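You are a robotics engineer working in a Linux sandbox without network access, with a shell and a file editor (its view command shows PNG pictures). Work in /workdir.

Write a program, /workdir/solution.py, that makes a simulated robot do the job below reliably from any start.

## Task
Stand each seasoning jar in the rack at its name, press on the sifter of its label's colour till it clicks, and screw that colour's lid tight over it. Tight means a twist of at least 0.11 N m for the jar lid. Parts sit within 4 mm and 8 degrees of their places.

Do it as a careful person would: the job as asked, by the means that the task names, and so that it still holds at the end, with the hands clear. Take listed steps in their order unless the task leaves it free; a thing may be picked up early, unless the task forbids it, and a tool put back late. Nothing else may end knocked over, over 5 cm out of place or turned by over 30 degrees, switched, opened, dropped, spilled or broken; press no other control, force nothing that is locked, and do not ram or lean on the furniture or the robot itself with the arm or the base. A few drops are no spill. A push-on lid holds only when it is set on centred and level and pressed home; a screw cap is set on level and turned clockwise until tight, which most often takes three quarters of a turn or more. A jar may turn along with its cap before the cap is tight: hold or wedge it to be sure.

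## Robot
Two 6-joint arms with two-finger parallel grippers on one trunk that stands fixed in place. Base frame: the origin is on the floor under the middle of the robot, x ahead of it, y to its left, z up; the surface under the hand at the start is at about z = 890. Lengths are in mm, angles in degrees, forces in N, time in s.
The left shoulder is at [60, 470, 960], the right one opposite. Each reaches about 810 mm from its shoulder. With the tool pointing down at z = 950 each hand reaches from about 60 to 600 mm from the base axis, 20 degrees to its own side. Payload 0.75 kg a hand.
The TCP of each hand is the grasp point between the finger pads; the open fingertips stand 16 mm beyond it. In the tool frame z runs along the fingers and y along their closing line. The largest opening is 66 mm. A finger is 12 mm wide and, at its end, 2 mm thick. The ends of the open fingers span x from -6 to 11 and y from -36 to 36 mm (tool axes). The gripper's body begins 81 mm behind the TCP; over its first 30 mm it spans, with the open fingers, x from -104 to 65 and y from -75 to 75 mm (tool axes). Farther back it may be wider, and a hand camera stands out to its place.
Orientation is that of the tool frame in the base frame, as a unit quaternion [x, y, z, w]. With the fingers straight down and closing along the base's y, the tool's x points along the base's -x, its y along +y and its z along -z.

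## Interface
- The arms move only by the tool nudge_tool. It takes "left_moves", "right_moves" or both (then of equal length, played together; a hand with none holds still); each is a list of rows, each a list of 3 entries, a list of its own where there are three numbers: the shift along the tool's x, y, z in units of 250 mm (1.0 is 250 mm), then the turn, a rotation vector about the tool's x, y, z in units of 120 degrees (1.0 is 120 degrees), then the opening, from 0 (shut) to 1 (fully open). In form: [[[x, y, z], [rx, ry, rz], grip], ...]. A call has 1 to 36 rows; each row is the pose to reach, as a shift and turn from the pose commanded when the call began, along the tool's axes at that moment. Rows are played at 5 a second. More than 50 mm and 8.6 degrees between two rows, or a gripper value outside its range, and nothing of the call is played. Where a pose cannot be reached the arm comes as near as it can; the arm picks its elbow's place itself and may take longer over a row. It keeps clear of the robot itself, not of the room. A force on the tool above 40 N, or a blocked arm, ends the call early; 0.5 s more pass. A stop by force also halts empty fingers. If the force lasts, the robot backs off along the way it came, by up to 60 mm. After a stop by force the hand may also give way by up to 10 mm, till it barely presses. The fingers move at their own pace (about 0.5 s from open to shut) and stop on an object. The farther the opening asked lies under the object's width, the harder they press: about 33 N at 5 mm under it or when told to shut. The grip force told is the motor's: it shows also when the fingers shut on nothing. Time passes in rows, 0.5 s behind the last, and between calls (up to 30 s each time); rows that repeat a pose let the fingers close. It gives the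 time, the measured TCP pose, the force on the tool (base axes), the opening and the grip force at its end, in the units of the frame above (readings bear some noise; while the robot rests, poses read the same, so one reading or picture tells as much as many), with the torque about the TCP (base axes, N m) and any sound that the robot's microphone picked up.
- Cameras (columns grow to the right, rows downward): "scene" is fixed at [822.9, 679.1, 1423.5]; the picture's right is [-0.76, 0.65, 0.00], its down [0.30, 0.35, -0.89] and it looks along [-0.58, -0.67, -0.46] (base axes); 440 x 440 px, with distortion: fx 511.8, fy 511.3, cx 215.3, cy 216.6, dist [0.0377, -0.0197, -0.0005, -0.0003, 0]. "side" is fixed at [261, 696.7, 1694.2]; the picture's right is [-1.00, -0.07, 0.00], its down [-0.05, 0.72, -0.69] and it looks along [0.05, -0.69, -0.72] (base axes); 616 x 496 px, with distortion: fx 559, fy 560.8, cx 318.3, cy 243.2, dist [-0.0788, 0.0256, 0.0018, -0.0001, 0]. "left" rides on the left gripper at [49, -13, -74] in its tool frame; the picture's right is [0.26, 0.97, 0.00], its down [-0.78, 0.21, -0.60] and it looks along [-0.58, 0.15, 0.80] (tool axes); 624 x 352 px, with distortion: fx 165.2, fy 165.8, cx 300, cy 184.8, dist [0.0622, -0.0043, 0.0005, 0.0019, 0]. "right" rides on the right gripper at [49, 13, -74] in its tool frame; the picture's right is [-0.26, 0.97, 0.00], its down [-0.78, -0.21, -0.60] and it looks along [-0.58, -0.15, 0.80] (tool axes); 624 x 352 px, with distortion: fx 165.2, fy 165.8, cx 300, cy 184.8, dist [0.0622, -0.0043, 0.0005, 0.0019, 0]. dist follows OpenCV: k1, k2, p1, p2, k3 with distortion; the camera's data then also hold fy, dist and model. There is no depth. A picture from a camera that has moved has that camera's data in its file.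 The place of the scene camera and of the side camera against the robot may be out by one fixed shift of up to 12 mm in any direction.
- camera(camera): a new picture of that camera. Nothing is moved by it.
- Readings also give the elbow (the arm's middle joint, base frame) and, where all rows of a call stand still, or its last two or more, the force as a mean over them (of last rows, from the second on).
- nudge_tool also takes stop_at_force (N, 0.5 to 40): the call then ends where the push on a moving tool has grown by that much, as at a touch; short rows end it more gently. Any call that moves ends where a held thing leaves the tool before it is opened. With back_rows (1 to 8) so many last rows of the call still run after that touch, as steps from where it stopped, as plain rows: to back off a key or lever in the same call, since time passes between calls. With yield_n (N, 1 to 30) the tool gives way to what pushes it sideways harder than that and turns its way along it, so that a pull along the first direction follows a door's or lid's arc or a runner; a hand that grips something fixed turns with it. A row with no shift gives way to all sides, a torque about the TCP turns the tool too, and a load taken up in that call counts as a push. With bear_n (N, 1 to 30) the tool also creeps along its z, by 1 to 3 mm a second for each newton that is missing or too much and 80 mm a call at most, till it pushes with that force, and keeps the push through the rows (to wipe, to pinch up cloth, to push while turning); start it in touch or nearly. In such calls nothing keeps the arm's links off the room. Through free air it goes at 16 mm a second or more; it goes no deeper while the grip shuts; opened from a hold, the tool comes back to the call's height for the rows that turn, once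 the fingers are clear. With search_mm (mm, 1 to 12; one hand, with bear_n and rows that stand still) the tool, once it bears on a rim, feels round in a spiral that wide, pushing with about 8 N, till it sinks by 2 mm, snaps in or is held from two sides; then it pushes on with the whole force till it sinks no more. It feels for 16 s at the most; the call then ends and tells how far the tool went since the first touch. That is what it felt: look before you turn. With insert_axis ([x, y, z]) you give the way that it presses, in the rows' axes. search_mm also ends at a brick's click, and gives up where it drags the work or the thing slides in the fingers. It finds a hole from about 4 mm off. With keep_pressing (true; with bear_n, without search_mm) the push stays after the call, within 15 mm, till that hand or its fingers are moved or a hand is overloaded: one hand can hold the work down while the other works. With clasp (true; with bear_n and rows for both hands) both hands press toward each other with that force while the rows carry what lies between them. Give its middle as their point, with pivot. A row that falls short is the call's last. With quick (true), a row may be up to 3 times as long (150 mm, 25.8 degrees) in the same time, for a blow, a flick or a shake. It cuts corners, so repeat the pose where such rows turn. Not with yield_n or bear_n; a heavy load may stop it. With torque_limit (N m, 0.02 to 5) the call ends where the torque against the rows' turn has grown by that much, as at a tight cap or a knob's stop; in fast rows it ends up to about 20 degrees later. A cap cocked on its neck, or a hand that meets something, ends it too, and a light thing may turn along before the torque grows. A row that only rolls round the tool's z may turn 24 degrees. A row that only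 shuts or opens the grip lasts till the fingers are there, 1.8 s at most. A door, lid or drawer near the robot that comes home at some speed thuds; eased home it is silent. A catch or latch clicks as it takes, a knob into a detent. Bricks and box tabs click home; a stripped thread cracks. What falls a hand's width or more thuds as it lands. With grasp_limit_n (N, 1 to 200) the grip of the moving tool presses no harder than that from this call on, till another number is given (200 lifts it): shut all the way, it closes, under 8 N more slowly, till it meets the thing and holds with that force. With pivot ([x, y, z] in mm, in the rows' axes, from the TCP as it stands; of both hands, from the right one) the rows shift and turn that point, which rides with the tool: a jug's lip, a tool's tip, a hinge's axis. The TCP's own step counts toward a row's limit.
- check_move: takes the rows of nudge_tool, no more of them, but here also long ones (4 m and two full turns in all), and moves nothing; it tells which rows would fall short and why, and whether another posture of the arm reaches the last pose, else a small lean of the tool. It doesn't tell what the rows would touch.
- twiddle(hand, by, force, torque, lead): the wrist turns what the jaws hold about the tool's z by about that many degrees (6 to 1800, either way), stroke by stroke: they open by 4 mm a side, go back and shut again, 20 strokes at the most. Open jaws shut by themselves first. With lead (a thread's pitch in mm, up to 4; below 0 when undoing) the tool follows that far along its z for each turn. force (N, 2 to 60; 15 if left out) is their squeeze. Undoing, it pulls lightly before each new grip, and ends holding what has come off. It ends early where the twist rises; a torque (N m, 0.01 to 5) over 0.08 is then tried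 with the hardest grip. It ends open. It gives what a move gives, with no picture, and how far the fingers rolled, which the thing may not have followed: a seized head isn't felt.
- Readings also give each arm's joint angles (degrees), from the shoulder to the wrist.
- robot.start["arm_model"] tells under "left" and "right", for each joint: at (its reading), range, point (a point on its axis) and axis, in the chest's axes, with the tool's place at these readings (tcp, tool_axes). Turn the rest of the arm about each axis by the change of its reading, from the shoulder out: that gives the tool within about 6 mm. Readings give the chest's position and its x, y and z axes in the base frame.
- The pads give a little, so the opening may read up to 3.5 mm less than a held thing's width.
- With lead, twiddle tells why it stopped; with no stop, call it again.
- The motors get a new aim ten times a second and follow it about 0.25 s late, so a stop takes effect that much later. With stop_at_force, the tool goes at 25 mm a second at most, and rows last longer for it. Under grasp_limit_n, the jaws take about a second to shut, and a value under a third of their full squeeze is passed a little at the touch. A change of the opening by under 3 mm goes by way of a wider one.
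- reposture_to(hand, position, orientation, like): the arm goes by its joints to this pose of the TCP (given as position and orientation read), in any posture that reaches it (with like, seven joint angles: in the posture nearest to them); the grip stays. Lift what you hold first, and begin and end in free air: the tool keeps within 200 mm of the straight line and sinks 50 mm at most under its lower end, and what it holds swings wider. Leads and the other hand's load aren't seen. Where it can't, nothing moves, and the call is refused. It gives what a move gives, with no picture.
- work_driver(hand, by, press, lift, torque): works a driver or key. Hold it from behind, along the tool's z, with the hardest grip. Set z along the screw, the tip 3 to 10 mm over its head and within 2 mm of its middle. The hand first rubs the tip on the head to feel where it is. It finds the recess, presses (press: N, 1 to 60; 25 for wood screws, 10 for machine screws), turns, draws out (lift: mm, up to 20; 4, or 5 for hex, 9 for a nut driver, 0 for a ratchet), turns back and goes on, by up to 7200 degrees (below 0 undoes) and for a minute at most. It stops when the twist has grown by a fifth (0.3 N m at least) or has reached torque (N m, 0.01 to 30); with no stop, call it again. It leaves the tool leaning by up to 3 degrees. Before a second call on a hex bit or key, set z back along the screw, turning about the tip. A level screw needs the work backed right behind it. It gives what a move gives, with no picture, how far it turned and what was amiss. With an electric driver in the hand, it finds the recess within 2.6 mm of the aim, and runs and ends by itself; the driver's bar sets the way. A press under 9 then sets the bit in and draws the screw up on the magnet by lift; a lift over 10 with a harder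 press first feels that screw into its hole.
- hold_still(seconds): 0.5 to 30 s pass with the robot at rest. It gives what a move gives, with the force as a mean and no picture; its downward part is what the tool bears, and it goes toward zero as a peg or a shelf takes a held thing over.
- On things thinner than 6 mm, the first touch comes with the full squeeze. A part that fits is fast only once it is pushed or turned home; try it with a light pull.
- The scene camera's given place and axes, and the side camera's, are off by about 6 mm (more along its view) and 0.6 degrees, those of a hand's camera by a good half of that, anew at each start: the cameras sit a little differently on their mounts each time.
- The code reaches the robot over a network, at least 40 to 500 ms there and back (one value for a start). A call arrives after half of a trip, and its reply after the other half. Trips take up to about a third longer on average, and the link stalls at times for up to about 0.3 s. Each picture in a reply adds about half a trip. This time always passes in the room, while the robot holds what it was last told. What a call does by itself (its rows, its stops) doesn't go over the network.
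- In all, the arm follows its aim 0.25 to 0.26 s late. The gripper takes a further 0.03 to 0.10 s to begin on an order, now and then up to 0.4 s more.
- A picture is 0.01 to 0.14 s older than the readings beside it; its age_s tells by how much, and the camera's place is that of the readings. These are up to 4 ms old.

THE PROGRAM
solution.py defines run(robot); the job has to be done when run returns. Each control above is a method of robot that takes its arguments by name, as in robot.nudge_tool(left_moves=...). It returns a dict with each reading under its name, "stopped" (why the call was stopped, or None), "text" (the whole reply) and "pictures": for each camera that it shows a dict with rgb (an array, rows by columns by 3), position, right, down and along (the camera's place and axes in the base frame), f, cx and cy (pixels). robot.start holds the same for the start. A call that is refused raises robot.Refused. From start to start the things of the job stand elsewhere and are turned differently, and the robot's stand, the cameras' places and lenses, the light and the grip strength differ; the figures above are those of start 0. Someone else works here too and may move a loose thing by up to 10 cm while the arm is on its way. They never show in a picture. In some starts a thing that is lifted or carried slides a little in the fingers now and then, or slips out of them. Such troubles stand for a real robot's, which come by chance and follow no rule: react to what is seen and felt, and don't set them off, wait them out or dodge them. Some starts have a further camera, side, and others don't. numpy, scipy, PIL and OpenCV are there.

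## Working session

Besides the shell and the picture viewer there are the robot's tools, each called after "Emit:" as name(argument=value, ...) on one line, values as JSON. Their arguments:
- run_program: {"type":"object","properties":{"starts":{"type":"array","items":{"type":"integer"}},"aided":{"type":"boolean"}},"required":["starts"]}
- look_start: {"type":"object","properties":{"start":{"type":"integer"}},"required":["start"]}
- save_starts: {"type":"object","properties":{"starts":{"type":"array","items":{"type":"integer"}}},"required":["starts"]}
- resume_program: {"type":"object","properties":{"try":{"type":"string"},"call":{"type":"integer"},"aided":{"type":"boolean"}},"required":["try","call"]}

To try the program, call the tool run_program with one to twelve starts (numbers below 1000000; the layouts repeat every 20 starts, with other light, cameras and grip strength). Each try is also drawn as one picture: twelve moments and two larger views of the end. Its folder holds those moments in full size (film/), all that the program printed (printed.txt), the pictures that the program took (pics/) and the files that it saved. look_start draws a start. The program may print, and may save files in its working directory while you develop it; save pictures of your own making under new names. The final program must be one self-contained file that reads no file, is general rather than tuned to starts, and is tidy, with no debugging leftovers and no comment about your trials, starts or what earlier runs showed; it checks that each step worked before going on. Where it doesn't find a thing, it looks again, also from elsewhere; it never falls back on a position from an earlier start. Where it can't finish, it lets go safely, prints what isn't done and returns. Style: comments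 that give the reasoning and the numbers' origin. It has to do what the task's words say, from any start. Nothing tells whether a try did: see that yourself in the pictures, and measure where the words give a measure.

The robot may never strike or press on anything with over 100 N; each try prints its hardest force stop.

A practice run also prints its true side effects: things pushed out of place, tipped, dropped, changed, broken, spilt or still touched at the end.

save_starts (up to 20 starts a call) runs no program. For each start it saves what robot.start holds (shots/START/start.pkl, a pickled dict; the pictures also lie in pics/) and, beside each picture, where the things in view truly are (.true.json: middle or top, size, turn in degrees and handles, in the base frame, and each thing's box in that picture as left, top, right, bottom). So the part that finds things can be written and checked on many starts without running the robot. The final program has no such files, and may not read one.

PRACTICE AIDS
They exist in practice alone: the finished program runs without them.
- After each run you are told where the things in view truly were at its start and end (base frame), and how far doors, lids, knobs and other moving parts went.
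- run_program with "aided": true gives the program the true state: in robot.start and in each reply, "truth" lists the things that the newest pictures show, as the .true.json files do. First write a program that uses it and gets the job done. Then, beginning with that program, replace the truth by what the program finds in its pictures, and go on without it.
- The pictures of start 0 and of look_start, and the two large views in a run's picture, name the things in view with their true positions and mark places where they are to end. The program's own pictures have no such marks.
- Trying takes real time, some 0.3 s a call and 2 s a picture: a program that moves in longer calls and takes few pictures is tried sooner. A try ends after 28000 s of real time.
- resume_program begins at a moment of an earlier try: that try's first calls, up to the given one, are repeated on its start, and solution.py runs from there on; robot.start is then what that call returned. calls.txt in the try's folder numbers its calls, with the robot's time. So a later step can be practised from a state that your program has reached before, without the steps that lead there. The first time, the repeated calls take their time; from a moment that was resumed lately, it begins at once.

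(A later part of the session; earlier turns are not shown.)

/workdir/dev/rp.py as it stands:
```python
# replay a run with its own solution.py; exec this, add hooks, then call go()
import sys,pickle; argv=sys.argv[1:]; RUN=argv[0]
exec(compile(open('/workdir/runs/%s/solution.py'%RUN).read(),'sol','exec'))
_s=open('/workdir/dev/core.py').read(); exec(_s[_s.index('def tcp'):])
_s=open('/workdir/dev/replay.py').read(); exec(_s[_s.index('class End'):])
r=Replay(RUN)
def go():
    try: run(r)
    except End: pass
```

```bash
cd /workdir && cat src/c_things.py
```

```text
# ------------------------------------------------------------------------------------ things

class Frame:
    """A rigid body whose pose against its parent takes six places in the filter's state."""

    def __init__(self, parent=None, local=None):
        self.parent, self.local, self.slot = parent, np.eye(4) if local is None else local, None

    def world(self):
        return self.parent.world() @ self.local if self.parent else self.local

    def root(self):
        return self.parent.root() if self.parent else self

    def motion(self):
        return adjoint(self.world())

    def correct(self, step):
        self.local = self.local @ pose(step[3:], step[:3])

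    def jacobian(self, size):
        """How the state's errors move this body in the world."""
        J = self.parent.jacobian(size) if self.parent else np.zeros((6, size))
        if self.slot:
            J[:, self.slot] += self.motion()
        return J


class Joints(Frame):
    """The chain from shoulder to TCP; its six states are the errors of the joints' readings."""

    def __init__(self, parent):
        super().__init__(parent)
        self.read, self.error = np.zeros(6), np.zeros(6)

    def motion(self):
        return adjoint(self.parent.world()) @ screws(self.read + self.error)

    def correct(self, step):
        self.error = self.error + step
        self.local = links(self.read + self.error)[-1]


# The things' measures were taken from calibrated pictures.  A thing's frame lies in the middle
# of its underside, with z up.

class Thing(Frame):
    in_sight = 400.0  # farther from a hand's camera, its edges run together
    play = np.array([1, 1, 0, 0, 0, 0])  # the shifts and turns that the counter leaves it
    core = np.array([(0, 0, 5.0)])  # a point deep inside it
    luck = 0.0  # how much better than others it fits a picture by chance

    def __init__(self, colour, local, parent=None):
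        super().__init__(parent, local)
        self.colour = colour
        self.seen = self.shown = 0.0  # in the last picture: how well it fitted, its share in view
        self.origin = None  # the place on the counter from which it was last lifted
        self.belief = 0.0  # the sum of what pictures showed of it here, beyond chance

    def __str__(self):
        return f"{self.colour} {type(self).__name__.lower()}"


class Cap(Thing):
    def outlines(self, eye, step):
        return {self.colour: drum(self.rim, *self.band, eye, step)}


class Sifter(Cap):
    radius, height = 18.0, 11.0
    pinch, opening = 9.0, 52.0  # the height at which the fingers take it, and how wide they come
    rim, band = 17.77, (0.15, 10.4)  # the silhouette, which ends at the bevels
    fast = False  # whether it has clicked home
    foot = ring(radius, 0)
    solids = [solid(ring(radius, 0), ring(radius, height))]


class Lid(Cap):
    radius, height, pinch, opening = 23.0, 27.0, 20.0, 59.0
    rim, band = 22.67, (0.35, 26.3)
    wound = 0.0  # how far it has been turned on its jar
    foot = ring(radius, 0)
    solids = [solid(ring(radius, 0), ring(radius, height))]


class Jar(Thing):
    half, shoulder, radius, height = 22.0, 58.0, 17.5, 78.0  # a square body under a round neck
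    pinch, opening, in_sight = 70.0, 56.0, 360.0
    play = np.array([1, 1, 0, 0, 0, 1])
    label_out, label_half, label_band = 22.15, 17.85, (25.1, 51.15)
    foot = np.clip(ring(2 * half, 0), -half, half)
    solids = [solid(box((-half, -half, 0), (half, half, shoulder))),
              solid(ring(radius, shoulder), ring(radius, height))]

    def outlines(self, eye, step):
        """The glass hardly shows, but each side bears a label.  Those seen edge-on stay out."""
        low, high = self.label_band
        labels = [np.zeros((0, 3, 3))]
        for out in ring(1, 0, 4):
            middle = out * self.label_out + (0, 0, (low + high) / 2)
            if (eye - middle) @ out > 0.25 * np.linalg.norm(eye - middle):
                labels.append(rectangle(middle, np.cross((0, 0, self.label_half), out),
                                        (0, 0, (high - low) / 2), step))
        return {self.colour + " label": np.vstack(labels)}


class Fallen(Jar):
    """A jar that lies or leans, its neck pointing along x."""

    height, radius, pinch, opening = 44.0, 20.0, 22.0, 62.0  # its neck or its body is gripped
    play, core, luck = np.full(6, 2), np.array([(0, 0, Jar.half)]), 0.1
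    jar = pose((0, np.pi / 2, 0), (-np.mean(Jar.label_band), 0, Jar.half))  # the jar's own frame
    foot = np.clip(ring(46, 0), (-40, -Jar.half, 0), (40, Jar.half, 0))
    solids = [solid(foot, foot + (0, 0, height))]
    # The labels fit either way round, so the spice below them is needed to tell the foot.  These
    # are the maps in which it shows; salt shows in none.
    spices = {"red": "red label", "yellow": "yellow label", "green": "dark"}
    spice_half, spice_low = 18.5, 5.5

    def __str__(self):
        return f"fallen {self.colour} jar"

    def rolled(self):
        """Its pose with each of the four sides taken as the upper one."""
        middle = pose(at=self.core[0])
        return [self.world() @ middle @ pose((side * np.pi / 2, 0, 0)) @ inv(middle)
                for side in range(4)]

    def outlines(self, eye, step):
        eye = carry(inv(self.jar), eye)
        parts = super().outlines(eye, step)
        if self.colour in self.spices:
            name = self.spices[self.colour]
            spice = tub(self.spice_half, self.spice_low, self.label_band[0], eye, step)
            parts[name] = np.vstack([spice, parts.get(name, spice[:0])])
        return {name: carry_edges(self.jar, edges) for name, edges in parts.items()}


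class Rack(Thing):
    height, pitch, floor, in_sight = 28.0, 72.0, 10.0, 450.0
    pocket_y, pocket_half = 8.25, 23.4
    plate_y, plate_z, plate_half = -28.9, 28.5, (30.9, 8.9)
    foot = box((-146, -42, 0), (146, 42, 0))
    solids = [solid(foot, foot + (0, 0, height))]

    def __init__(self, order, local):
        super().__init__("seasoning", local)
        self.places = {colour: (k - 1.5) * self.pitch for k, colour in enumerate(order)}

    def seat(self, colour):
        """Where the jar of a colour stands, in the rack's frame."""
        return pose(at=(self.places[colour], self.pocket_y, self.floor))

    def outlines(self, eye, step):
        half, (long, short) = self.pocket_half, self.plate_half
        parts = {colour: rectangle((x, self.plate_y, self.plate_z), (long, 0, 0), (0, short, 0),
                                   step) for colour, x in self.places.items()}
        parts["dark"] = np.vstack([rectangle((x, self.pocket_y, self.height), (half, 0, 0),
                                             (0, half, 0), step) for x in self.places.values()])
        return parts


class Fingers(Thing):
    """The hand's own fingers.  They hide things, and their edges tell where its camera sits."""

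    # One finger in the tool frame, y counted from half the opening.  It is a wedge that toes in
    # toward its tip, on a rounded root.
    edges = [((-0.7, -0.1, 11.5), (-19.1, 5.0, -40), (-1, 0, 0)),
             ((10.3, 2.4, 11.5), (18.5, 19.1, -28), (1, 0.5, 0)),
             ((-0.5, -0.2, 13.4), (9.0, 0.0, 14.6), (0, 0, 1))]
    wedge = np.array([(0, 0, 13.4), (9.3, 0, 14.6), (9.7, 1.3, 14.6), (0, 1.3, 13.4),
                      (-25, 6.5, -57), (27, 6.5, -57), (24.5, 31, -57), (-22, 31, -57)])
    root = np.array([(x, y, z) for y in (6, 36) for x, z in (
        (22, -44), (29, -47), (33, -53), (32, -61), (24, -81), (-22, -81), (-22, -57))])

    # Behind the fingers: the rail, the hand's camera, the housing opposite it, and the wrist.
    body = [((-24, -77, -115), (24, 77, -81)), ((44, -26, -97), (66, 26, -72)),
            ((-115, -25, -150), (-20, 25, -105)), ((-35, -35, -200), (35, 35, -110))]

    def __init__(self, tool):
        super().__init__("black", np.eye(4), tool)

    def points(self, gap):
        """Points on the whole hand, close enough for no part to fit between them."""
        finger = np.vstack([*np.linspace(self.wedge[:4], self.wedge[4:], 8), self.root])
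        ticks = [[np.linspace(a, b, 2 + (b - a) // 25) for a, b in zip(*block)]
                 for block in self.body]
        blocks = [list(itertools.product(*axes)) for axes in ticks]
        return np.vstack([(finger + (0, gap / 2, 0)) * (1, side, 1) for side in (-1, 1)] + blocks)

    def open_to(self, gap):
        self.gap = gap
        self.solids = [solid((part + (0, gap / 2, 0)) * (1, side, 1))
                       for part in (self.wedge, self.root) for side in (-1, 1)]

    def outlines(self, eye, step):
        one = np.vstack([straight(a, b, out, 2.5) for a, b, out in self.edges])
        one[:, 0, 1] += self.gap / 2
        both = np.vstack([one, one * (1, -1, 1)])
        # The root of the finger nearer to the camera covers the far end of its outer edge.
        covered = (both[:, 0, 1] * eye[1] > 0) & (both[:, 0, 0] > 0) & (both[:, 0, 2] < -15)
        return {"black": both[~covered]}


class Sight:
    """The edges of one thing that a view should show, if the thing is where it is thought."""

    def __init__(self, view, thing, others):
        self.view, self.thing = view, thing
        T, eye = thing.world(), view.pose[:3, 3]
        step = np.clip(2 * np.linalg.norm(eye - T[:3, 3]) / view.focal[0], 1.5, 4)  # about 2 px
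        outlines = thing.outlines(carry(inv(T), eye), step)
        names = np.concatenate([[name] * len(part) for name, part in outlines.items()])
        edges = carry_edges(T, np.vstack(list(outlines.values())))
        keep = view.shows(view.project(edges[:, 0])) & ((edges[:, 0] - eye) @ view.pose[:3, 2] > 5)
        for other in others:
            if other is not thing and keep.any():
                back = inv(other.world())
                for planes in other.solids:
                    keep[keep] = ~hidden(planes, carry(back, eye), carry(back, edges[keep, 0]), 1.2)
        self.share = keep.mean() if keep.sum() >= 6 else 0.0
        self.names, self.points = names[keep], edges[keep, 0]
        if not self.share:
            return
        pixels = view.project(self.points)
        lens = (view.project(self.points[:, None] + 0.05 * np.eye(3)) - pixels[:, None]) / 0.05
        along, outward = np.einsum("nki,nij->knj", edges[keep, 1:], lens)
        length = np.linalg.norm(along, axis=1) + 1e-9
        self.normals = along[:, ::-1] * (1, -1) / length[:, None]
        self.normals *= np.sign((self.normals * outward).sum(1))[:, None]
        self.weights = np.minimum(1, length / 3)  # blur ties samples within 3 px together
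        # Pixels by which each edge moves outward for a small motion of the thing.
        push = np.einsum("nij,nj->ni", lens, self.normals)
        self.rows = np.hstack([push, np.cross(self.points, push)])

    def moved(self, motions, which=slice(None)):
        points = self.points[which]
        return self.view.project(points + motions[..., None, :3]
                                 + np.cross(motions[..., None, 3:], points))

    def contrast(self, motions, width):
        """For each trial motion, the share of the outline that parts inside from outside."""
        total = np.zeros(len(motions))
        some = np.arange(0, len(self.points), len(self.points) // 90 + 1)
        for name in set(self.names[some]):
            which = some[self.names[some] == name]
            pixels, step = self.moved(motions, which), width * self.normals[which]
            image = self.view.maps[name]
            drop = sample(image, pixels - step) - sample(image, pixels + step)
            total += (np.clip(drop / 0.25, -0.3, 1) * self.view.shows(pixels)) @ self.weights[which]
        return total / self.weights[some].sum()

    def fit(self, motion):
        """The same for one motion.  Short outlines fit by chance, so six samples are added as
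        missing."""
        return self.contrast(motion[None], 1.5)[0] / (1 + 6 / self.weights.sum()) - self.thing.luck

    def lock_on(self, doubt):
        """The motion, within a covariance, that lays the outline best onto the picture.

        A random search that narrows round its best try until edges can be read directly.
        """
        values, axes = np.linalg.eigh(doubt)
        root = axes * np.sqrt(np.maximum(values, 0))
        spread = np.sqrt(((self.rows @ root) ** 2).sum(1).mean())  # in pixels
        random, best, scale = np.random.default_rng(0), np.zeros(6), 1.3
        while spread * scale > 0.7:
            count = int(np.clip(40 * (spread * scale) ** 2, 120, 1500))
            tries = best + scale * np.vstack([np.zeros(6), random.normal(size=(count, 6))])
            score = self.contrast(tries @ root.T, np.clip(0.4 * spread * scale, 1.2, 3))
            best = tries[np.argmax(score - 0.004 * (tries**2).sum(1))]
            scale *= 0.45
        return root @ best

    def offsets(self, motion):
        """Each edge's offset from where it was expected, read near the moved outline."""
        pixels = self.moved(motion)
        offset, clean = np.zeros(len(pixels)), np.zeros(len(pixels), bool)
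        for name in set(self.names):
            which = self.names == name
            offset[which], clean[which] = self.view.edge_offsets(name, pixels[which],
                                                                 self.normals[which])
        offset += 0.2 * np.isin(self.names, ("dark", "black"))  # a bright ground eats into them
        return offset + self.rows @ motion, clean & self.view.shows(pixels)
```

```bash
cd /workdir && cat src/d_scene.py; cat dev/rec.py dev/trace.py dev/deaf.py
```

```text
# ------------------------------------------------------------------------------------ filter

def spreads(shift, turn):
    """Six standard deviations from shifts in mm and turns in degrees, one or three of each."""
    return np.concatenate([np.broadcast_to(shift, 3), np.broadcast_to(turn, 3) * DEG])


class Scene:
    """An iterated Kalman filter over the poses of all frames."""

    def __init__(self):
        self.frames, self.things, self.cov = [], [], np.zeros((0, 0))

    def add(self, frame, doubt):
        frame.slot = slice(len(self.cov), len(self.cov) + 6)
        self.frames.append(frame)
        self.cov = np.pad(self.cov, (0, 6))
        self.loosen(frame, doubt)
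        return frame

    def loosen(self, frame, doubt, hub=0.0):
        """The frame may have moved by this much along its axes, and about a point on its z."""
        root = adjoint(pose(at=(0, 0, hub))) * doubt
        self.cov[frame.slot, frame.slot] += root @ root.T

    def put(self, frame, parent, local, doubt):
        """Forget where the frame was and start anew from this pose."""
        frame.parent, frame.local = parent, local
        self.cov[frame.slot] = self.cov[:, frame.slot] = 0
        self.loosen(frame, doubt)

    def between(self, thing, camera):
        return thing.jacobian(len(self.cov)) - camera.jacobian(len(self.cov))

    def weigh(self, rows, misses, weights, so_far, scales):
        """The state's correction and covariance; outliers lose weight as the scale narrows."""
        step = np.zeros(len(self.cov))
        for scale in scales:
            robust = weights / (1 + ((misses - rows @ step) / scale) ** 2) ** 2
            system = np.eye(len(step)) + self.cov @ (rows.T @ (rows * robust[:, None]))
            step = np.linalg.solve(system, self.cov @ (rows.T @ (robust * misses)) - so_far)
        for frame in self.frames:
            frame.correct(step[frame.slot])
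        cov = np.linalg.solve(system, self.cov)
        return step, (cov + cov.T) / 2

    def sighted(self, thing, camera, there, doubt):
        """Correct the state by a pose of the thing that was fitted to one view."""
        miss = difference(np.eye(4), inv(thing.world()) @ there)
        rows = adjoint(inv(thing.world())) @ self.between(thing, camera)
        self.cov = self.weigh(rows, miss, doubt**-2.0, 0, [np.inf])[1]

    def update(self, view, camera, things, screens):
        """Correct the state by the edges of these things; the screens may hide them."""
        so_far, cov = np.zeros(len(self.cov)), self.cov
        for thing in things:
            thing.seen = thing.shown = 0.0
        for _ in range(4):
            view.pose = camera.world()
            rows, misses, weights, read = [], [], [], []
            for thing in things:
                sight = Sight(view, thing, screens)
                thing.shown = sight.share
                if not sight.share:
                    continue
                J = self.between(thing, camera)
                motion = sight.lock_on(J @ cov @ J.T)
                offset, clean = sight.offsets(motion)
                read.append((sight, J))
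                # A few chance edges must not drag a thing that isn't there.
                if clean @ sight.weights > 0.35 * sight.weights.sum():
                    # Edges scatter by 0.3 px and the shapes hold to 0.15 mm.  Errors of light
                    # and shape are common to a thing, so it counts for 25 samples at most.
                    noise = 0.3**2 + 0.15**2 * (sight.rows[:, :3] ** 2).sum(1)
                    weight = sight.weights * clean
                    rows.append(sight.rows @ J)
                    misses.append(offset)
                    weights.append(weight / max(1.5, weight.sum() / 25) / noise)
            step = np.zeros(len(self.cov))
            if rows:
                step, cov = self.weigh(np.vstack(rows), np.concatenate(misses),
                                       np.concatenate(weights), so_far, (20, 6, 2, 1, 0.7, 0.7))
                so_far += step
            for sight, J in read:
                sight.thing.seen = sight.fit(J @ step)
            if all(np.abs(sight.rows @ J @ step).max() < 0.5 for sight, J in read):
                break
        self.cov = cov
        view.pose = camera.world()


def standing(at, yaw=0.0):
    return pose((0, 0, yaw), (at[0], at[1], COUNTER))


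def levelled(T):
    return standing(T[:3, 3], yaw_of(T))


def match(view, thing, screens, doubt, least=0.4):
    """Move a thing within its doubt to fit one view; gives the fit, if that share is in view."""
    sight = Sight(view, thing, screens)
    if sight.share < least:
        return 0.0
    root = thing.motion() * doubt
    thing.correct(np.linalg.solve(thing.motion(), sight.lock_on(root @ root.T)))
    trial = Scene()
    trial.update(view, Frame(None, view.pose), [trial.add(thing, 0.4 * doubt)], screens)
    return thing.seen if thing.shown > least else 0.0


def patches(view, kind, colour):
    """Where things of a kind would be on the counter, at a colour's patches within sight."""
    return [at for at in view.spots(colour, COUNTER + kind.height / 2)
            if np.linalg.norm(at - view.pose[:3, 3]) < kind.in_sight]


def candidates(view, kind, colour, screens):
    """Things of a kind that may stand at a colour's patches, with their scores."""
    for at in patches(view, kind, colour):
        starts, doubt = [(at, 0.0)], spreads((4, 4, 0), 0)
        if kind is Jar:  # the patch may be the whole jar or only one of its labels
            away = at[:2] - view.pose[:2, 3]
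            starts = [(at[:2] + away / np.linalg.norm(away) * back, yaw * DEG)
                      for back in (0, 18) for yaw in (0, 30, 60)]
            doubt = spreads((7, 7, 0), (0, 0, 10))
        for start in starts:
            thing = kind(colour, standing(*start))
            yield match(view, thing, screens, doubt), thing


def fallen_candidates(view, colour, screens):
    """The same for a jar in any attitude: each is slid over the patch, and the best are fitted."""
    slides = np.pad(list(itertools.product(range(-24, 25, 4), repeat=2)), ((0, 0), (0, 4)))
    corners = box((-38, -Jar.half, -Jar.half), (20, Jar.half, Jar.half))  # from the labels' middle
    for at in patches(view, Jar, colour):
        if room(at[None], [thing for thing in screens if thing.colour == colour], 40) < 25:
            continue
        tries = []
        for angles in itertools.product(range(0, 360, 30), (33, 0, -33, -66), (-30, 0, 30)):
            T = pose(Rotation.from_euler("ZYX", angles, degrees=True).as_rotvec())
            T = pose(at=(*at[:2], COUNTER - carry(T, corners)[:, 2].min())) @ T
            jar = Fallen(colour, T @ pose(at=-Fallen.core[0]))
            sight = Sight(view, jar, screens)
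            if sight.share > 0.4:
                scores = sight.contrast(slides, 3) / (1 + 6 / sight.weights.sum())
                jar.local[:3, 3] += slides[scores.argmax(), :3]
                tries.append((scores.max(), jar))
        for _, jar in sorted(tries, key=lambda fit: -fit[0])[:8]:
            yield match(view, jar, screens, spreads(5, 10)), jar


def rack_candidates(view, screens):
    """Racks that fit a row of one patch of each colour, in any order and either way round."""
    spots = [[at[:2] for at in view.spots(colour, COUNTER + Rack.plate_z)] for colour in HUES]
    places = (np.arange(4) - 1.5) * Rack.pitch
    for four in itertools.product(*spots):
        four = np.array(four)
        middle = four.mean(0)
        if np.abs(four - middle).max() > 3 * Rack.pitch:
            continue
        line = np.linalg.svd(four - middle)[2][0]
        for axis in (line, -line):
            order = np.argsort(four @ axis)
            stretch = (four[order] - middle) @ axis @ places / (places @ places)
            miss = four[order] - middle - stretch * places[:, None] * axis
            # An uncalibrated camera can stretch the row by a quarter, but leaves it straight.
            if 0.75 < stretch < 1.3 and np.abs(miss).max() < 12:
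                eye = view.pose[:3, 3]
                at = eye + (np.append(middle, COUNTER + Rack.plate_z) - eye) / stretch
                rack = Rack([list(HUES)[k] for k in order],
                            pose((0, 0, np.arctan2(axis[1], axis[0])), at)
                            @ pose(at=(0, -Rack.plate_y, -Rack.plate_z)))
                yield match(view, rack, screens, spreads(4, (5, 3, 1.5))), rack


def moved_racks(view, rack, parts, screens):
    """A known rack, shifted to bring a plate to a patch.  The parts in it may hide the rest."""
    for colour, x in rack.places.items():
        for at in view.spots(colour, COUNTER + Rack.plate_z):
            for turn in (0, 18, -18):
                twin = Rack(rack.places, pose((0, 0, yaw_of(rack.world()) + turn * DEG), at)
                            @ pose(at=(-x, -Rack.plate_y, -Rack.plate_z)))
                held = [type(part)(part.colour, inv(rack.world()) @ part.world(), twin)
                        for part in parts]
                yield match(view, twin, screens + held, spreads((8, 8, 0), (0, 0, 6))), twin


def room(points, things, enough=20.0):
    """How far each set of points keeps from the things, up to enough; less near corners."""
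    least = np.full(points.shape[:-1], enough)
    for thing in things:
        local = carry(inv(thing.world()), points)
        near = ((local[..., 2] < thing.height + enough)
                & (np.abs(local[..., :2]) < thing.foot.max(0)[:2] + enough).all(-1))
        for planes in thing.solids:
            outside = (local[near] @ planes[:, :3].T + planes[:, 3]).max(-1)
            least[near] = np.minimum(least[near], outside)
    return least.min(-1)
import pickle as _pk, time as _tm
np.set_printoptions(precision=2,suppress=True,linewidth=200)
RESUME=None
def _unpack(c):
    c=dict(c); c['pictures']={k:dict(p,rgb=cv2.imdecode(p['png'],1)) for k,p in c.get('pictures',{}).items()}; return c
class Rec:
    def __init__(s,r):
        s.r=r; s.wall={}; s.log=[]; s.old=[]; s.last_truth=None
        if RESUME:
            D=_pk.load(open('/workdir/runs/%s/log.pkl'%RESUME[0],'rb')); s.start=D['start']; s.old=D['log'][:RESUME[1]]
        else: s.start=r.start
        s.Refused=r.Refused; s.note(s.start)
    def note(s,r): s.last_truth=r.get('truth',s.last_truth)
    def __getattr__(s,name):
        def call(**kw):
            if len(s.log)<len(s.old):
                e=s.old[len(s.log)]; assert e[0]==name,(len(s.log),e[0],name); s.log.append(e); r=_unpack(e[2]); s.note(r)
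                if len(s.log)==len(s.old): print('---- live')
                return r
            t0=_tm.time(); r=getattr(s.r,name)(**kw); s.note(r); s.wall[name]=s.wall.get(name,0)+np.array([1,_tm.time()-t0,len(kw.get('left_moves',kw.get('right_moves',[])))])
            c=dict(r); c['pictures']={k:dict({a:b for a,b in p.items() if a!='rgb'},png=cv2.imencode('.png',p['rgb'])[1]) for k,p in r.get('pictures',{}).items()}
            s.log.append((name,kw,c)); return r
        return call
    def save(s,**kw): print('wall',s.wall); _pk.dump(dict(start=s.start,log=s.log,**kw),open('log.pkl','wb'))
NAMES={'chil':'red','sesa':'yellow','seaw':'green','sea ':'blue'}
def world(truth):
    T=[]; n={'jar lid':0,'jar sifter':0}
    for t in truth:
        if t['name']=='seasoning rack': T.append(Rack(list(HUES),standing(t['centre'],t['yaw']*DEG)))
        elif t['name'] in n:
            T.append((Lid if 'lid' in t['name'] else Sifter)(list(HUES)[n[t['name']]],standing(t['centre']))); n[t['name']]+=1
        elif t['name'].endswith(' jar'): T.append(Jar(NAMES[t['name'][:4]],standing(t['centre'],t['yaw']*DEG)))
    return T
def brief(T): return '(%.1f %.1f %.1f y%.1f t%.1f)'%(*T[:3,3],yaw_of(T)/DEG,tilt_of(T)/DEG)
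_run=run; _TR=[]; _R=[None]
def _t(*a): _TR.append('%d '%len(_R[0].log)+' '.join(str(x) for x in a))
def _tru(t):
    if not _R[0].last_truth: return ''
    n={'Jar':{'red':'chilli','yellow':'sesame','green':'seaweed','blue':'sea salt','seasoning':''}[t.colour]+' jar','Lid':'jar lid','Sifter':'jar sifter','Rack':'seasoning rack'}[type(t).__name__.replace('Fallen','Jar')]
    c=carry(t.world(),np.array([0,0,t.height/2])); L=[u for u in _R[0].last_truth if u['name']==n]
    if not L: return '-'
    u=min(L,key=lambda u:np.linalg.norm(c-u['centre'])); return 'e-t %s z%s y%s t%s'%((c-u['centre']).round(1),u['centre'][2],u['yaw'],u.get('tilt'))
def _nm(x): return x.side if isinstance(x,Arm) else str(x) if isinstance(x,(Thing,str)) else ''
def _wrap(cls,name,before=None,after=None):
    f=getattr(cls,name)
    def g(s,*a,**k):
        if before: before(s,*a,**k)
        try: r=f(s,*a,**k)
        except Trouble as e:
            if name in('rack_jar','press_sifter','screw_lid','free_hands'): _t('!!TROUBLE',name,e); print(len(_R[0].log),end=' ')
            raise
        if after: after(s,r,*a,**k)
        return r
    g.__name__=name; setattr(cls,name,g)
for _n in ('rack_jar','press_sifter','screw_lid'):
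    _wrap(Job,_n,lambda s,*a,_n=_n:_t('=====',_n,*a,'time',max(x.reply['time'] for x in s.arms)))
for _n in ('grasp','make_room','set_down','release','put_in','stand_up','tighten','look_at','lose'):
    _wrap(Job,_n,lambda s,*a,_n=_n:_t('--',_n,*[_nm(x) for x in a]))
_wrap(Job,'free_hands')
_wrap(Job,'line_up',None,lambda s,r,a,g,rise:_t('lined',r,'off',(a.load.world()-g())[:3,3].round(1)))
_wrap(Job,'plan',None,lambda s,r,*a:_t('plan',r[0].side,'lean',round(180-tilt_of(r[1])/DEG),'turn',round(yaw_of(r[2])/DEG),'spot',None if r[3] is None else brief(r[3])))
_wrap(Job,'plan_strokes',None,lambda s,r,*a:_t('strokes',r[0].side,'lean',round(180-tilt_of(r[1])/DEG),'stroke',round(r[2]/DEG)))
_wrap(Bench,'look',None,lambda s,r,a:_t('look',a.side[0],' '.join('%s%s%d/%d'%(t.colour[0],type(t).__name__[0],t.seen*10,t.shown*10) for t in s.things() if t.shown>.15),*(['|',brief(a.load.world()),_tru(a.load)] if a.load else [])))
_wrap(Job,'check',None,lambda s,r,a,p,*d:a.load or _t('   at',brief(p.world()),_tru(p),'pinch',carry(inv(p.world())@a.tool.world(),np.array(PINCH,float)).round(1)))
_wrap(Job,'confirm',None,lambda s,r,a,p:_t('   placed',p.local[:3,3].round(1),brief(p.world()),_tru(p)))
_wrap(Arm,'settle',None,lambda s,r,*a:_t('settle %.1f'%r,'stretch %d'%s.stretch(s.tool.world())))
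_wrap(Arm,'dip',None,lambda s,r,*a,**k:_t('dip %.1f'%a[0],brief(s.load.world()),_tru(s.load),'F',s.reply[s.side+'_ft_force']))
_wrap(Arm,'grip',None,lambda s,r,*a,**k:a[0]==0 and _t('shut',s.fingers.gap,s.reply[s.side+'_grasp_force']))
_wrap(Arm,'take',None,lambda s,r,p:(p.get('heard') or p.get('stopped')) and _t('*',p.get('heard'),p.get('stopped'),'gap',s.fingers.gap))
_wrap(Arm,'play',lambda s,*a,**k:setattr(s,'_T0',s.tool.world()),lambda s,r,*a,**k:'torque_limit' in k and _t('stroke %.0f'%(yaw_of(s._T0@inv(s.tool.world()))/DEG),'M',s.reply[s.side+'_moment'],'F',s.reply[s.side+'_ft_force'],'wind',(s.wind_up()/DEG).round(1)))
def run(robot):
    r=_R[0]=robot if hasattr(robot,'old') and type(robot).__name__=='Replay' else Rec(robot); t0=_tm.process_time()
    try: _run(r)
    finally:
        print('cpu %d'%(_tm.process_time()-t0))
        if type(r).__name__!='Replay': open('trace.txt','w').write('\n'.join(_TR)+'\n'); r.save()
# dev only: forces the rare sifter cases; stops before the lids
_case={}; _now=[None]; _used=set()
_ps=Job.press_sifter
def press_sifter(s,c):
    if not _case:
        k=int(round(s.rack.world()[0,3]/7))
        cases=['falsepop','loose','nopress','deaf']
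        for i,col in enumerate(HUES): _case[col]=cases[(i+k)%4]
        if BLOCK: _case[s.orders()[0][1]]='block'
    _now[0]=None if c in _used else _case[c]; _used.add(c); _t('CASE',c,_now[0])
    _ps(s,c)
Job.press_sifter=press_sifter
_take=Arm.take
def take(s,r):
    _take(s,r)
    if _now[0] in('deaf','block') and r.get('heard')=='snap': s.clicked=False; _t('   (not heard)'); _now[0]='deaf2' if _now[0]=='deaf' else 'block2'
Arm.take=take
_ls=Job.leave_sifter
def leave_sifter(s,arm):
    if _now[0]=='falsepop': arm.clicked=False; _now[0]=None; _t('   (false pop)')
    _ls(s,arm)
Job.leave_sifter=leave_sifter
_pi=Job.put_in
def put_in(s,arm,goal,onto,rim,depth):
    _pi(s,arm,goal,onto,rim,4.5 if _now[0] in('loose','nopress') else depth)
    if _now[0]=='loose' and not arm.clicked:
        _now[0]=None; s.leave_sifter(arm); raise Trouble('(left loose)')
    if _now[0]=='nopress' and not arm.clicked:
        _now[0]=None; s.try_pull(arm,onto); raise Trouble('(pulled unpressed)')
Job.put_in=put_in
_tp=Job.try_pull; _m=match
def try_pull(s,arm,jar):
    global match
    if _now[0]=='block2': _now[0]=None; return
    def match(*a):
        z=a[1].world()[2,3]; r=_m(*a); _t('   pull fit %.2f half %.1f margin %.1f'%(r,z-900,a[1].world()[2,3]-z),brief(a[1].world()),_tru(a[1])); return r
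    try: _tp(s,arm,jar)
    finally: match=_m
    _t('   pull ->',arm.clicked)
Job.try_pull=try_pull
def screw_lid(s,c): pass
Job.screw_lid=screw_lid
_run2=run
def run(robot):
    global BLOCK
    rack=[t for t in robot.start['truth'] if t['name']=='seasoning rack'][0]['centre']
    BLOCK=False
    _run2(robot)
```

```bash
cd /workdir && ls runs/031_start300/pics | sed -n '1,4p;300,330p'; awk '$2>640 && $2<680' runs/031_start300/calls.txt; ls runs/031_start300/film; cat src/g_plan.py
```

```text
000_left.json
000_left.png
000_right.json
000_right.png
551_right.png
553_right.json
553_right.png
555_right.json
555_right.png
557_right.json
557_right.png
559_right.json
559_right.png
561_right.json
561_right.png
563_right.json
563_right.png
565_right.json
565_right.png
567_right.json
567_right.png
570_right.json
570_right.png
572_right.json
572_right.png
575_left.json
575_left.png
577_left.json
577_left.png
579_left.json
579_left.png
581_left.json
581_left.png
583_left.json
583_left.png
437 640.1 s camera
438 643.8 s nudge_tool
439 643.9 s camera
440 650.0 s nudge_tool
441 650.2 s camera
442 654.9 s nudge_tool
443 658.6 s nudge_tool
444 658.7 s camera
445 660.8 s nudge_tool
446 661.0 s camera
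447 665.0 s nudge_tool
448 665.2 s camera
449 669.3 s nudge_tool
450 669.5 s camera
451 672.1 s nudge_tool
452 672.3 s camera
453 674.1 s nudge_tool
454 674.2 s camera
455 676.1 s nudge_tool
456 676.2 s camera
457 678.1 s nudge_tool
458 678.2 s camera
00_0s.png
01_53s.png
02_94s.png
03_158s.png
04_226s.png
05_350s.png
06_482s.png
07_700s.png
08_821s.png
09_1015s.png
10_1188s.png
11_1458s.png
# ---------------------------------------------------------------------------------- planning

PINCH = (4, 0, 10)  # where the pads take a part, in the tool frame: near their tips
LEANS, HEADINGS = np.arange(0, 56, 5) * DEG, np.arange(72) * 5 * DEG
# The hand's poses round a point that it pinches, by lean and heading.
GRIPS = np.array([[tool_pose((0, 0, 0), heading, lean) @ inv(pose(at=PINCH))
                   for heading in HEADINGS] for lean in LEANS])
# A fallen jar is stood up in a grip on its neck.  Where the hand can't get at the neck, it takes
# the body from either end and lays the jar down elsewhere.
NECK_GRIPS = [Fallen.jar @ raised(grip, Jar.pinch - 2)  # deeper, or the squeeze drives it out
              for grip in GRIPS[5:, ::18].reshape(-1, 4, 4)]
BODY_GRIPS = [pose(at=(x, 0, Fallen.pinch)) @ grip for x in (-14, 0, 10)
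              for grip in GRIPS[::2, ::36].reshape(-1, 4, 4)]


def cramped(space):
    """The cost of passing things closely; the hand's place is good to some 3 mm."""
    return np.where(space > 3, ((12 - space).clip(0) / 4) ** 2, np.inf)


class Planner(Bench):
    """Chooses arm and grip.  Neither arm spans the counter, unless its hand leans far out."""

    veer = 0.0  # the hand's favoured turn against the arm; a step that failed tries another

    def orders(self):
        """The order of the colours for jars and sifters, and that for lids.

        The pocket farthest from the jars is filled first, so that no jar need pass over another.
        The lids farthest from both arms come first, as the hand needs the most room there.
        """
        seats = {colour: self.rack.world() @ self.rack.seat(colour) for colour in HUES}
        jars = [part.world() for part in self.parts.values() if isinstance(part, Jar)]
        from_jars = {c: sum(np.linalg.norm((seats[c] - T)[:3, 3]) for T in jars) for c in HUES}
        from_arms = {c: min(arm.stretch(seats[c]) for arm in self.arms) for c in HUES}
        return [sorted(HUES, key=far.get, reverse=True) for far in (from_jars, from_arms)]

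    def postures(self, arm, part, at, lift):
        """By lean and heading, with the part at a pose: the arm's stretch when it has lifted
        the part, the hand's turn against the arm, and the room that the open hand has."""
        poses = raised(at, part.pinch) @ GRIPS
        wrist = poses[..., :3, 3] - HAND * poses[..., :3, 2] + (0, 0, lift) - arm.base.local[:3, 3]
        stretch = np.linalg.norm(wrist, axis=-1)
        turn = wrap(yaw_of(at) + HEADINGS - arm.bearing(at[:3, 3]))
        possible = (stretch < REACH) & (np.abs(turn) < 80 * DEG)
        hand = arm.fingers.points(part.opening)
        poses = poses[possible]
        points = hand @ poses[:, :3, :3].transpose(0, 2, 1) + poses[:, None, :3, 3]
        others = [thing for thing in self.things(part) if thing.parent is None
                  or np.linalg.norm((thing.world() - at)[:2, 3]) > 10]  # not what it goes onto
        space = np.zeros(possible.shape)
        space[possible] = np.minimum(room(points, others),
                                     points[:, hand[:, 2] < -40, 2].min(1) - COUNTER)
        return stretch, turn, space

    def strain(self, arm, part, at):
        """A nearly straight arm is hard to steer, and a folded one comes near its own base."""
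        stretch, turn, space = self.postures(arm, part, at, 25)
        return ((np.maximum(stretch - 565, 280 - stretch).clip(0) / 15) ** 2
                + ((turn - self.veer) / (45 * DEG)) ** 2 + cramped(space))

    def leg(self, arm, part, start, goal):
        """The best way for an arm to carry a part: its cost, the grip, and the part's turn."""
        # A lean of 25 degrees keeps the hand off the tall things behind, and the view open.
        cost = (self.strain(arm, part, start)[:, :, None] + self.strain(arm, part, goal)[:, None]
                + ((LEANS / DEG - 25)[:, None, None] / 10) ** 2)
        turns = HEADINGS - HEADINGS[:, None]
        if isinstance(part, Jar):  # it is square
            cost[:, np.abs(wrap(turns, np.pi / 2)) > DEG] = np.inf
        lean, i, j = np.unravel_index(cost.argmin(), cost.shape)
        return cost.min(), raised(GRIPS[lean, i], part.pinch), pose((0, 0, turns[i, j]))

    def free_spots(self, part, arms):
        """Poses to put a part down in, with their costs, the best for these arms first.

        They lie among the places where parts have stood, and not behind the rack's middle,
        since the kitchen's other things stand there.
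        """
        ground = np.array(self.ground)
        grid = np.array(list(itertools.product(*(np.arange(a - 10, b, 8) for a, b in
                                                 zip(ground.min(0), ground.max(0))))))
        edges = ConvexHull(ground).equations
        grid = grid[((grid @ edges[:, :2].T + edges[:, 2]).max(1) < 10)
                    & (grid[:, 0] < self.rack.world()[0, 3] - 20)]
        yaws = yaw_of(self.rack.world()) + np.arange(3 if isinstance(part, Jar) else 1) * 30 * DEG
        spots = np.array([standing(at, yaw) for at in grid for yaw in yaws])
        feet = np.array([carry(spot, part.foot) for spot in spots])
        tight = cramped(room(feet, self.things(part)) - 4)
        far = np.max([np.linalg.norm(spots[:, :3, 3] - SHOULDER[arm.side], axis=1)
                      for arm in arms], 0)
        order = np.argsort(tight + ((far - 560).clip(0) / 60) ** 2)
        return [(tight[k], spots[k]) for k in order if tight[k] < np.inf]

    def plan(self, part, goal):
        """Arm, grip, turn, and a spot on the counter if the part has to change hands there."""
        start, ways = part.world(), []
        for arm in self.arms:
            cost, grip, turn = self.leg(arm, part, start, goal)
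            ways.append((cost, arm, grip, turn, None))
        if min(way[0] for way in ways) > 6:
            first, second = (min(self.arms, key=lambda arm: arm.stretch(T)) for T in (start, goal))
            for tight, spot in self.free_spots(part, (first, second))[:36:3]:
                cost, grip, turn = self.leg(first, part, start, spot)
                cost += 4 + tight + self.leg(second, part, spot, goal)[0]
                ways.append((cost, first, grip, turn, spot))
        cost, *way = min(ways, key=lambda way: way[0])
        if cost == np.inf:
            raise Trouble(f"no hand can take the {part} to its place")
        return way

    def awkwardness(self, arm, part, T):
        """The cost of any one pose of the hand, with room to open round a part."""
        stretch = arm.stretch(raised(T, 25))
        if stretch > REACH or T[2, 2] > -np.cos(LEANS[-1] + DEG):
            return np.inf
        # The wrist keeps within its joints' ranges and stays bent, down here and on the way.
        wrist = [arm.readings_for(P)[3:] / DEG for P in (T, raised(T, CRUISE - T[2, 3]))]
        used = (np.abs(np.subtract(wrist, (0, 68, 0))) / (100, 52, 160)).max()
        points = carry(T, arm.fingers.points(part.opening))
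        if used > 1 or points[:, 0].max() > max(x for x, _ in self.ground) + 70:
            return np.inf  # the kitchen's other things stand at the back
        space = min(room(points, self.things(part)), points[:, 2].min() - COUNTER + 3)
        return cramped(space) + 3 * used**2 + (max(0, stretch - 550) / 15) ** 2

    def best_grip(self, part, at, grips):
        return min(((self.awkwardness(arm, part, at @ grip), arm, grip)
                    for arm in self.arms for grip in grips), key=lambda way: way[0])

    def spot_for(self, arm):
        """Where to put the load down: at worst where it was taken; a fallen jar so that its
        neck can be gripped."""
        part, now = arm.load, arm.tool.world()
        spots, ways = self.free_spots(part, [arm]), [(99, part.origin)]
        for _, spot in spots[::len(spots) // 80 + 1]:
            for turn in range(0, 360, 30):
                at = spot @ pose((0, 0, turn * DEG))
                cost = self.awkwardness(arm, part, at @ inv(part.local))
                if cost < np.inf:
                    cost += cramped(room(carry(at, part.foot), self.things(part)) - 4)
                    ways.append((cost + apart(now, at @ inv(part.local)) / 200, at))
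        if isinstance(part, Fallen):
            ways = [(cost + min(self.best_grip(part, at, NECK_GRIPS)[0], 50), at)
                    for cost, at in ways]
        return min(ways, key=lambda way: way[0])[1]

    def plan_strokes(self, lid):
        """Arm, grip at the start of a stroke, and the stroke's angle, for the fewest strokes."""
        ways, sink = [], lid.local[2, 3] - LID_HOME
        for arm in self.arms:
            at = pose((0, 0, arm.bearing(lid.world()[:3, 3])), lid.world()[:3, 3])
            stretch, _, space = self.postures(arm, lid, raised(at, -sink), sink)
            for lean, fine in enumerate((stretch < REACH - 8) & (space > 5)):
                # Up to 13 steps, 65 degrees, to either side of the arm's own direction.
                ahead, behind = (np.argmin(np.append(fine[side * np.arange(14)], False)) - 1
                                 for side in (1, -1))
                if ahead + behind >= 6:
                    ways.append((144 / (ahead + behind) + LEANS[lean] / (12 * DEG), arm,
                                 inv(lid.world()) @ raised(at, lid.pinch) @ GRIPS[lean, ahead],
                                 HEADINGS[ahead + behind]))
        if not ways:
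            raise Trouble(f"no hand can turn the {lid}")
        return min(ways, key=lambda way: way[0])[1:]
```

```bash
cd /workdir && python3 -c "
import cv2,numpy as np,glob
fs=[f for f in sorted(glob.glob('runs/031_start300/pics/*.png')) if 414<=int(f.split('/')[-1][:3])<=452]
ims=[]
for f in fs[:16]:
    im=cv2.imread(f); im=im[:, 100:520]; im=cv2.resize(im,None,fx=0.9,fy=0.9); cv2.putText(im,f.split('/')[-1],(5,20),0,0.6,(0,0,255),2); ims.append(im)
while len(ims)%4: ims.append(ims[0]*0)
cv2.imwrite('/tmp/m.png',np.vstack([np.hstack(ims[i:i+4]) for i in range(0,len(ims),4)]))
print(fs)"; cat dev/ov3.py | head -40; ls dev
```

```text
['runs/031_start300/pics/420_left.png', 'runs/031_start300/pics/427_left.png', 'runs/031_start300/pics/435_left.png', 'runs/031_start300/pics/444_left.png', 'runs/031_start300/pics/451_left.png']
# overlay with the run's own code: ov3.py RUN n1,n2 [x0,y0,x1,y1] [zoom]
exec(open('/workdir/dev/rp.py').read())
want=[int(a) for a in argv[1].split(',')]; ims=[]; K=int(argv[3]) if len(argv)>3 else 2
_pic=Arm.picture
def pic(s): s.view=_pic(s); return s.view
Arm.picture=pic
_look=Bench.look
def look(s,a):
    v=_look(s,a); n=len(r.log)
    if n in want:
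        raw=np.clip(a.view.rgb*200,0,255).astype(np.uint8)
        im=draw(a.view,raw,[t for t in s.things() if t.shown]+[a.fingers],s.things()+[a.fingers],K)
        if len(argv)>2: x0,y0,x1,y1=[K*int(x) for x in argv[2].split(',')]; im=im[y0:y1,x0:x1].copy()
        cv2.putText(im,str(n),(5,30),0,1,(0,255,255),2); ims.append(im)
    if n>=max(want): raise End()
    return v
Bench.look=look
go()
nc=2 if ims[0].shape[1]>560 else 3
while len(ims)%nc: ims.append(ims[0]*0)
M=np.vstack([np.hstack(ims[i:i+nc]) for i in range(0,len(ims),nc)])
if M.shape[1]>1700: M=cv2.resize(M,None,fx=1700/M.shape[1],fy=1700/M.shape[1],interpolation=cv2.INTER_AREA)
cv2.imwrite('/tmp/m_%s.png'%RUN[-3:],M)
aims.py
align.py
b1.py
bias.py
cal2.py
cal2s.py
core.py
cov.py
cov2.py
creep.py
creep2.py
creep3.py
creep4.py
deaf.py
e1.py
e2.py
e3.py
e4.py
ed.py
events.py
exp_dither.py
exp_settle.py
f1.py
f2.py
f3.py
f4.py
f5.py
fg.py
fm.py
fp.py
fq.py
fr.py
fs.py
fv.py
hue.py
j1.py
k1.py
k2.py
kin0.py
lay.pkl
lib0.py
mont.py
mv.py
o0.txt
o6.txt
ov2.py
ov3.py
p1.py
p2.py
p3.py
p4.py
p5.py
p6.py
p7.py
passive.py
pl.py
poses2_004_start0.pkl
poses2_005_start5.pkl
poses2_005_start6.pkl
poses_004_start0.pkl
poses_005_start5.pkl
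poses_005_start6.pkl
rec.py
replay.py
rp.py
rr.py
s1.py
s2.py
s3.py
snap.py
sp.py
sv.py
sv2.py
sv3.py
t10.py
t11.py
t12.py
t2.py
t3.py
t4.py
t5.py
t6.py
t7.py
t8.py
t9.py
topple.py
trace.py
v0.py
w1.py
w2.py
x1.py
x2.py
```

View /tmp/m.png

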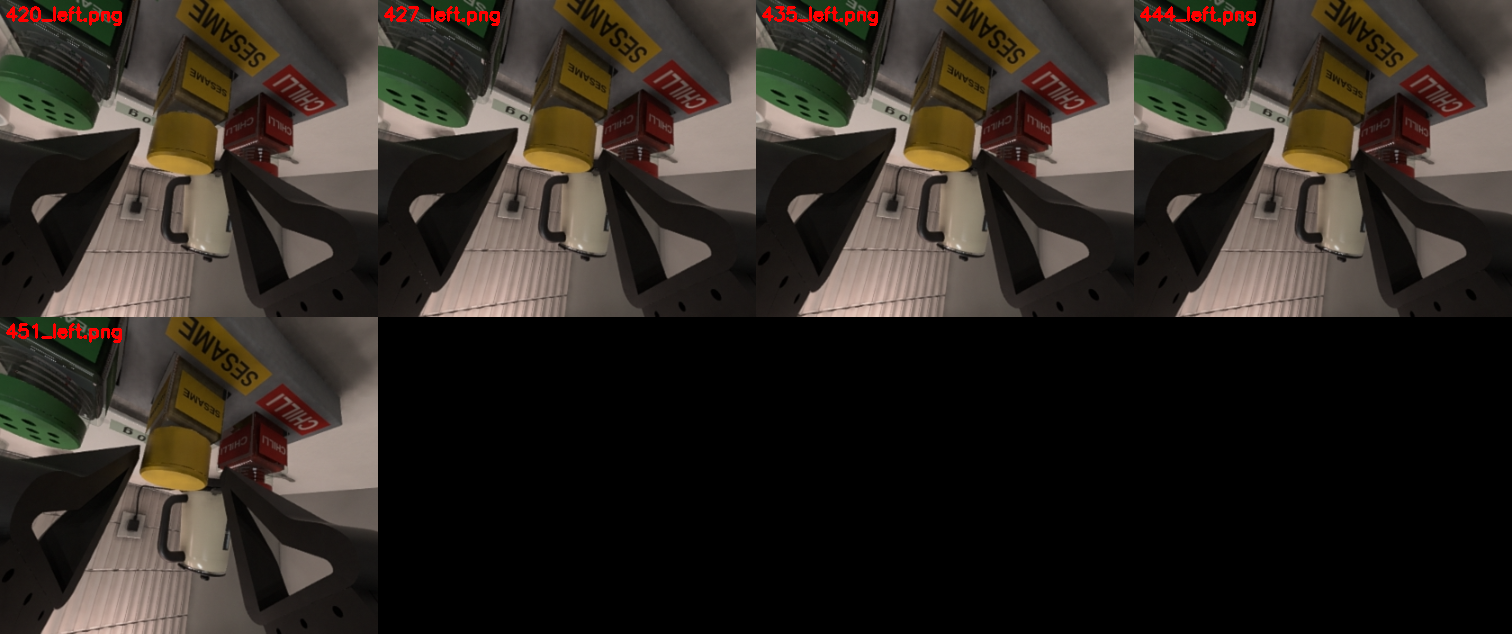

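```bash
cd /workdir && python3 -c "
import cv2,numpy as np,glob
fs=[f for f in sorted(glob.glob('runs/031_start300/pics/*.png'),key=lambda f:int(f.split('/')[-1].split('_')[0])) if 455<=int(f.split('/')[-1].split('_')[0])<=512]
ims=[]
for f in fs[:20]:
    im=cv2.imread(f); im=im[:, 100:520]; im=cv2.resize(im,None,fx=0.8,fy=0.8); cv2.putText(im,f.split('/')[-1],(5,20),0,0.6,(0,0,255),2); ims.append(im)
while len(ims)%5: ims.append(ims[0]*0)
cv2.imwrite('/tmp/m.png',np.vstack([np.hstack(ims[i:i+5]) for i in range(0,len(ims),5)]))
print(fs)"; cat dev/rp.py
```

```text
['runs/031_start300/pics/461_right.png', 'runs/031_start300/pics/463_right.png', 'runs/031_start300/pics/468_right.png', 'runs/031_start300/pics/470_right.png', 'runs/031_start300/pics/471_right.png', 'runs/031_start300/pics/480_right.png', 'runs/031_start300/pics/484_right.png', 'runs/031_start300/pics/486_right.png', 'runs/031_start300/pics/488_right.png', 'runs/031_start300/pics/491_left.png', 'runs/031_start300/pics/493_left.png', 'runs/031_start300/pics/496_left.png', 'runs/031_start300/pics/498_left.png', 'runs/031_start300/pics/500_left.png', 'runs/031_start300/pics/502_left.png', 'runs/031_start300/pics/504_left.png', 'runs/031_start300/pics/506_left.png', 'runs/031_start300/pics/509_right.png', 'runs/031_start300/pics/511_right.png']
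# replay a run with its own solution.py; exec this, add hooks, then call go()
import sys,pickle; argv=sys.argv[1:]; RUN=argv[0]
exec(compile(open('/workdir/runs/%s/solution.py'%RUN).read(),'sol','exec'))
_s=open('/workdir/dev/core.py').read(); exec(_s[_s.index('def tcp'):])
_s=open('/workdir/dev/replay.py').read(); exec(_s[_s.index('class End'):])
r=Replay(RUN)
def go():
    try: run(r)
    except End: pass
```

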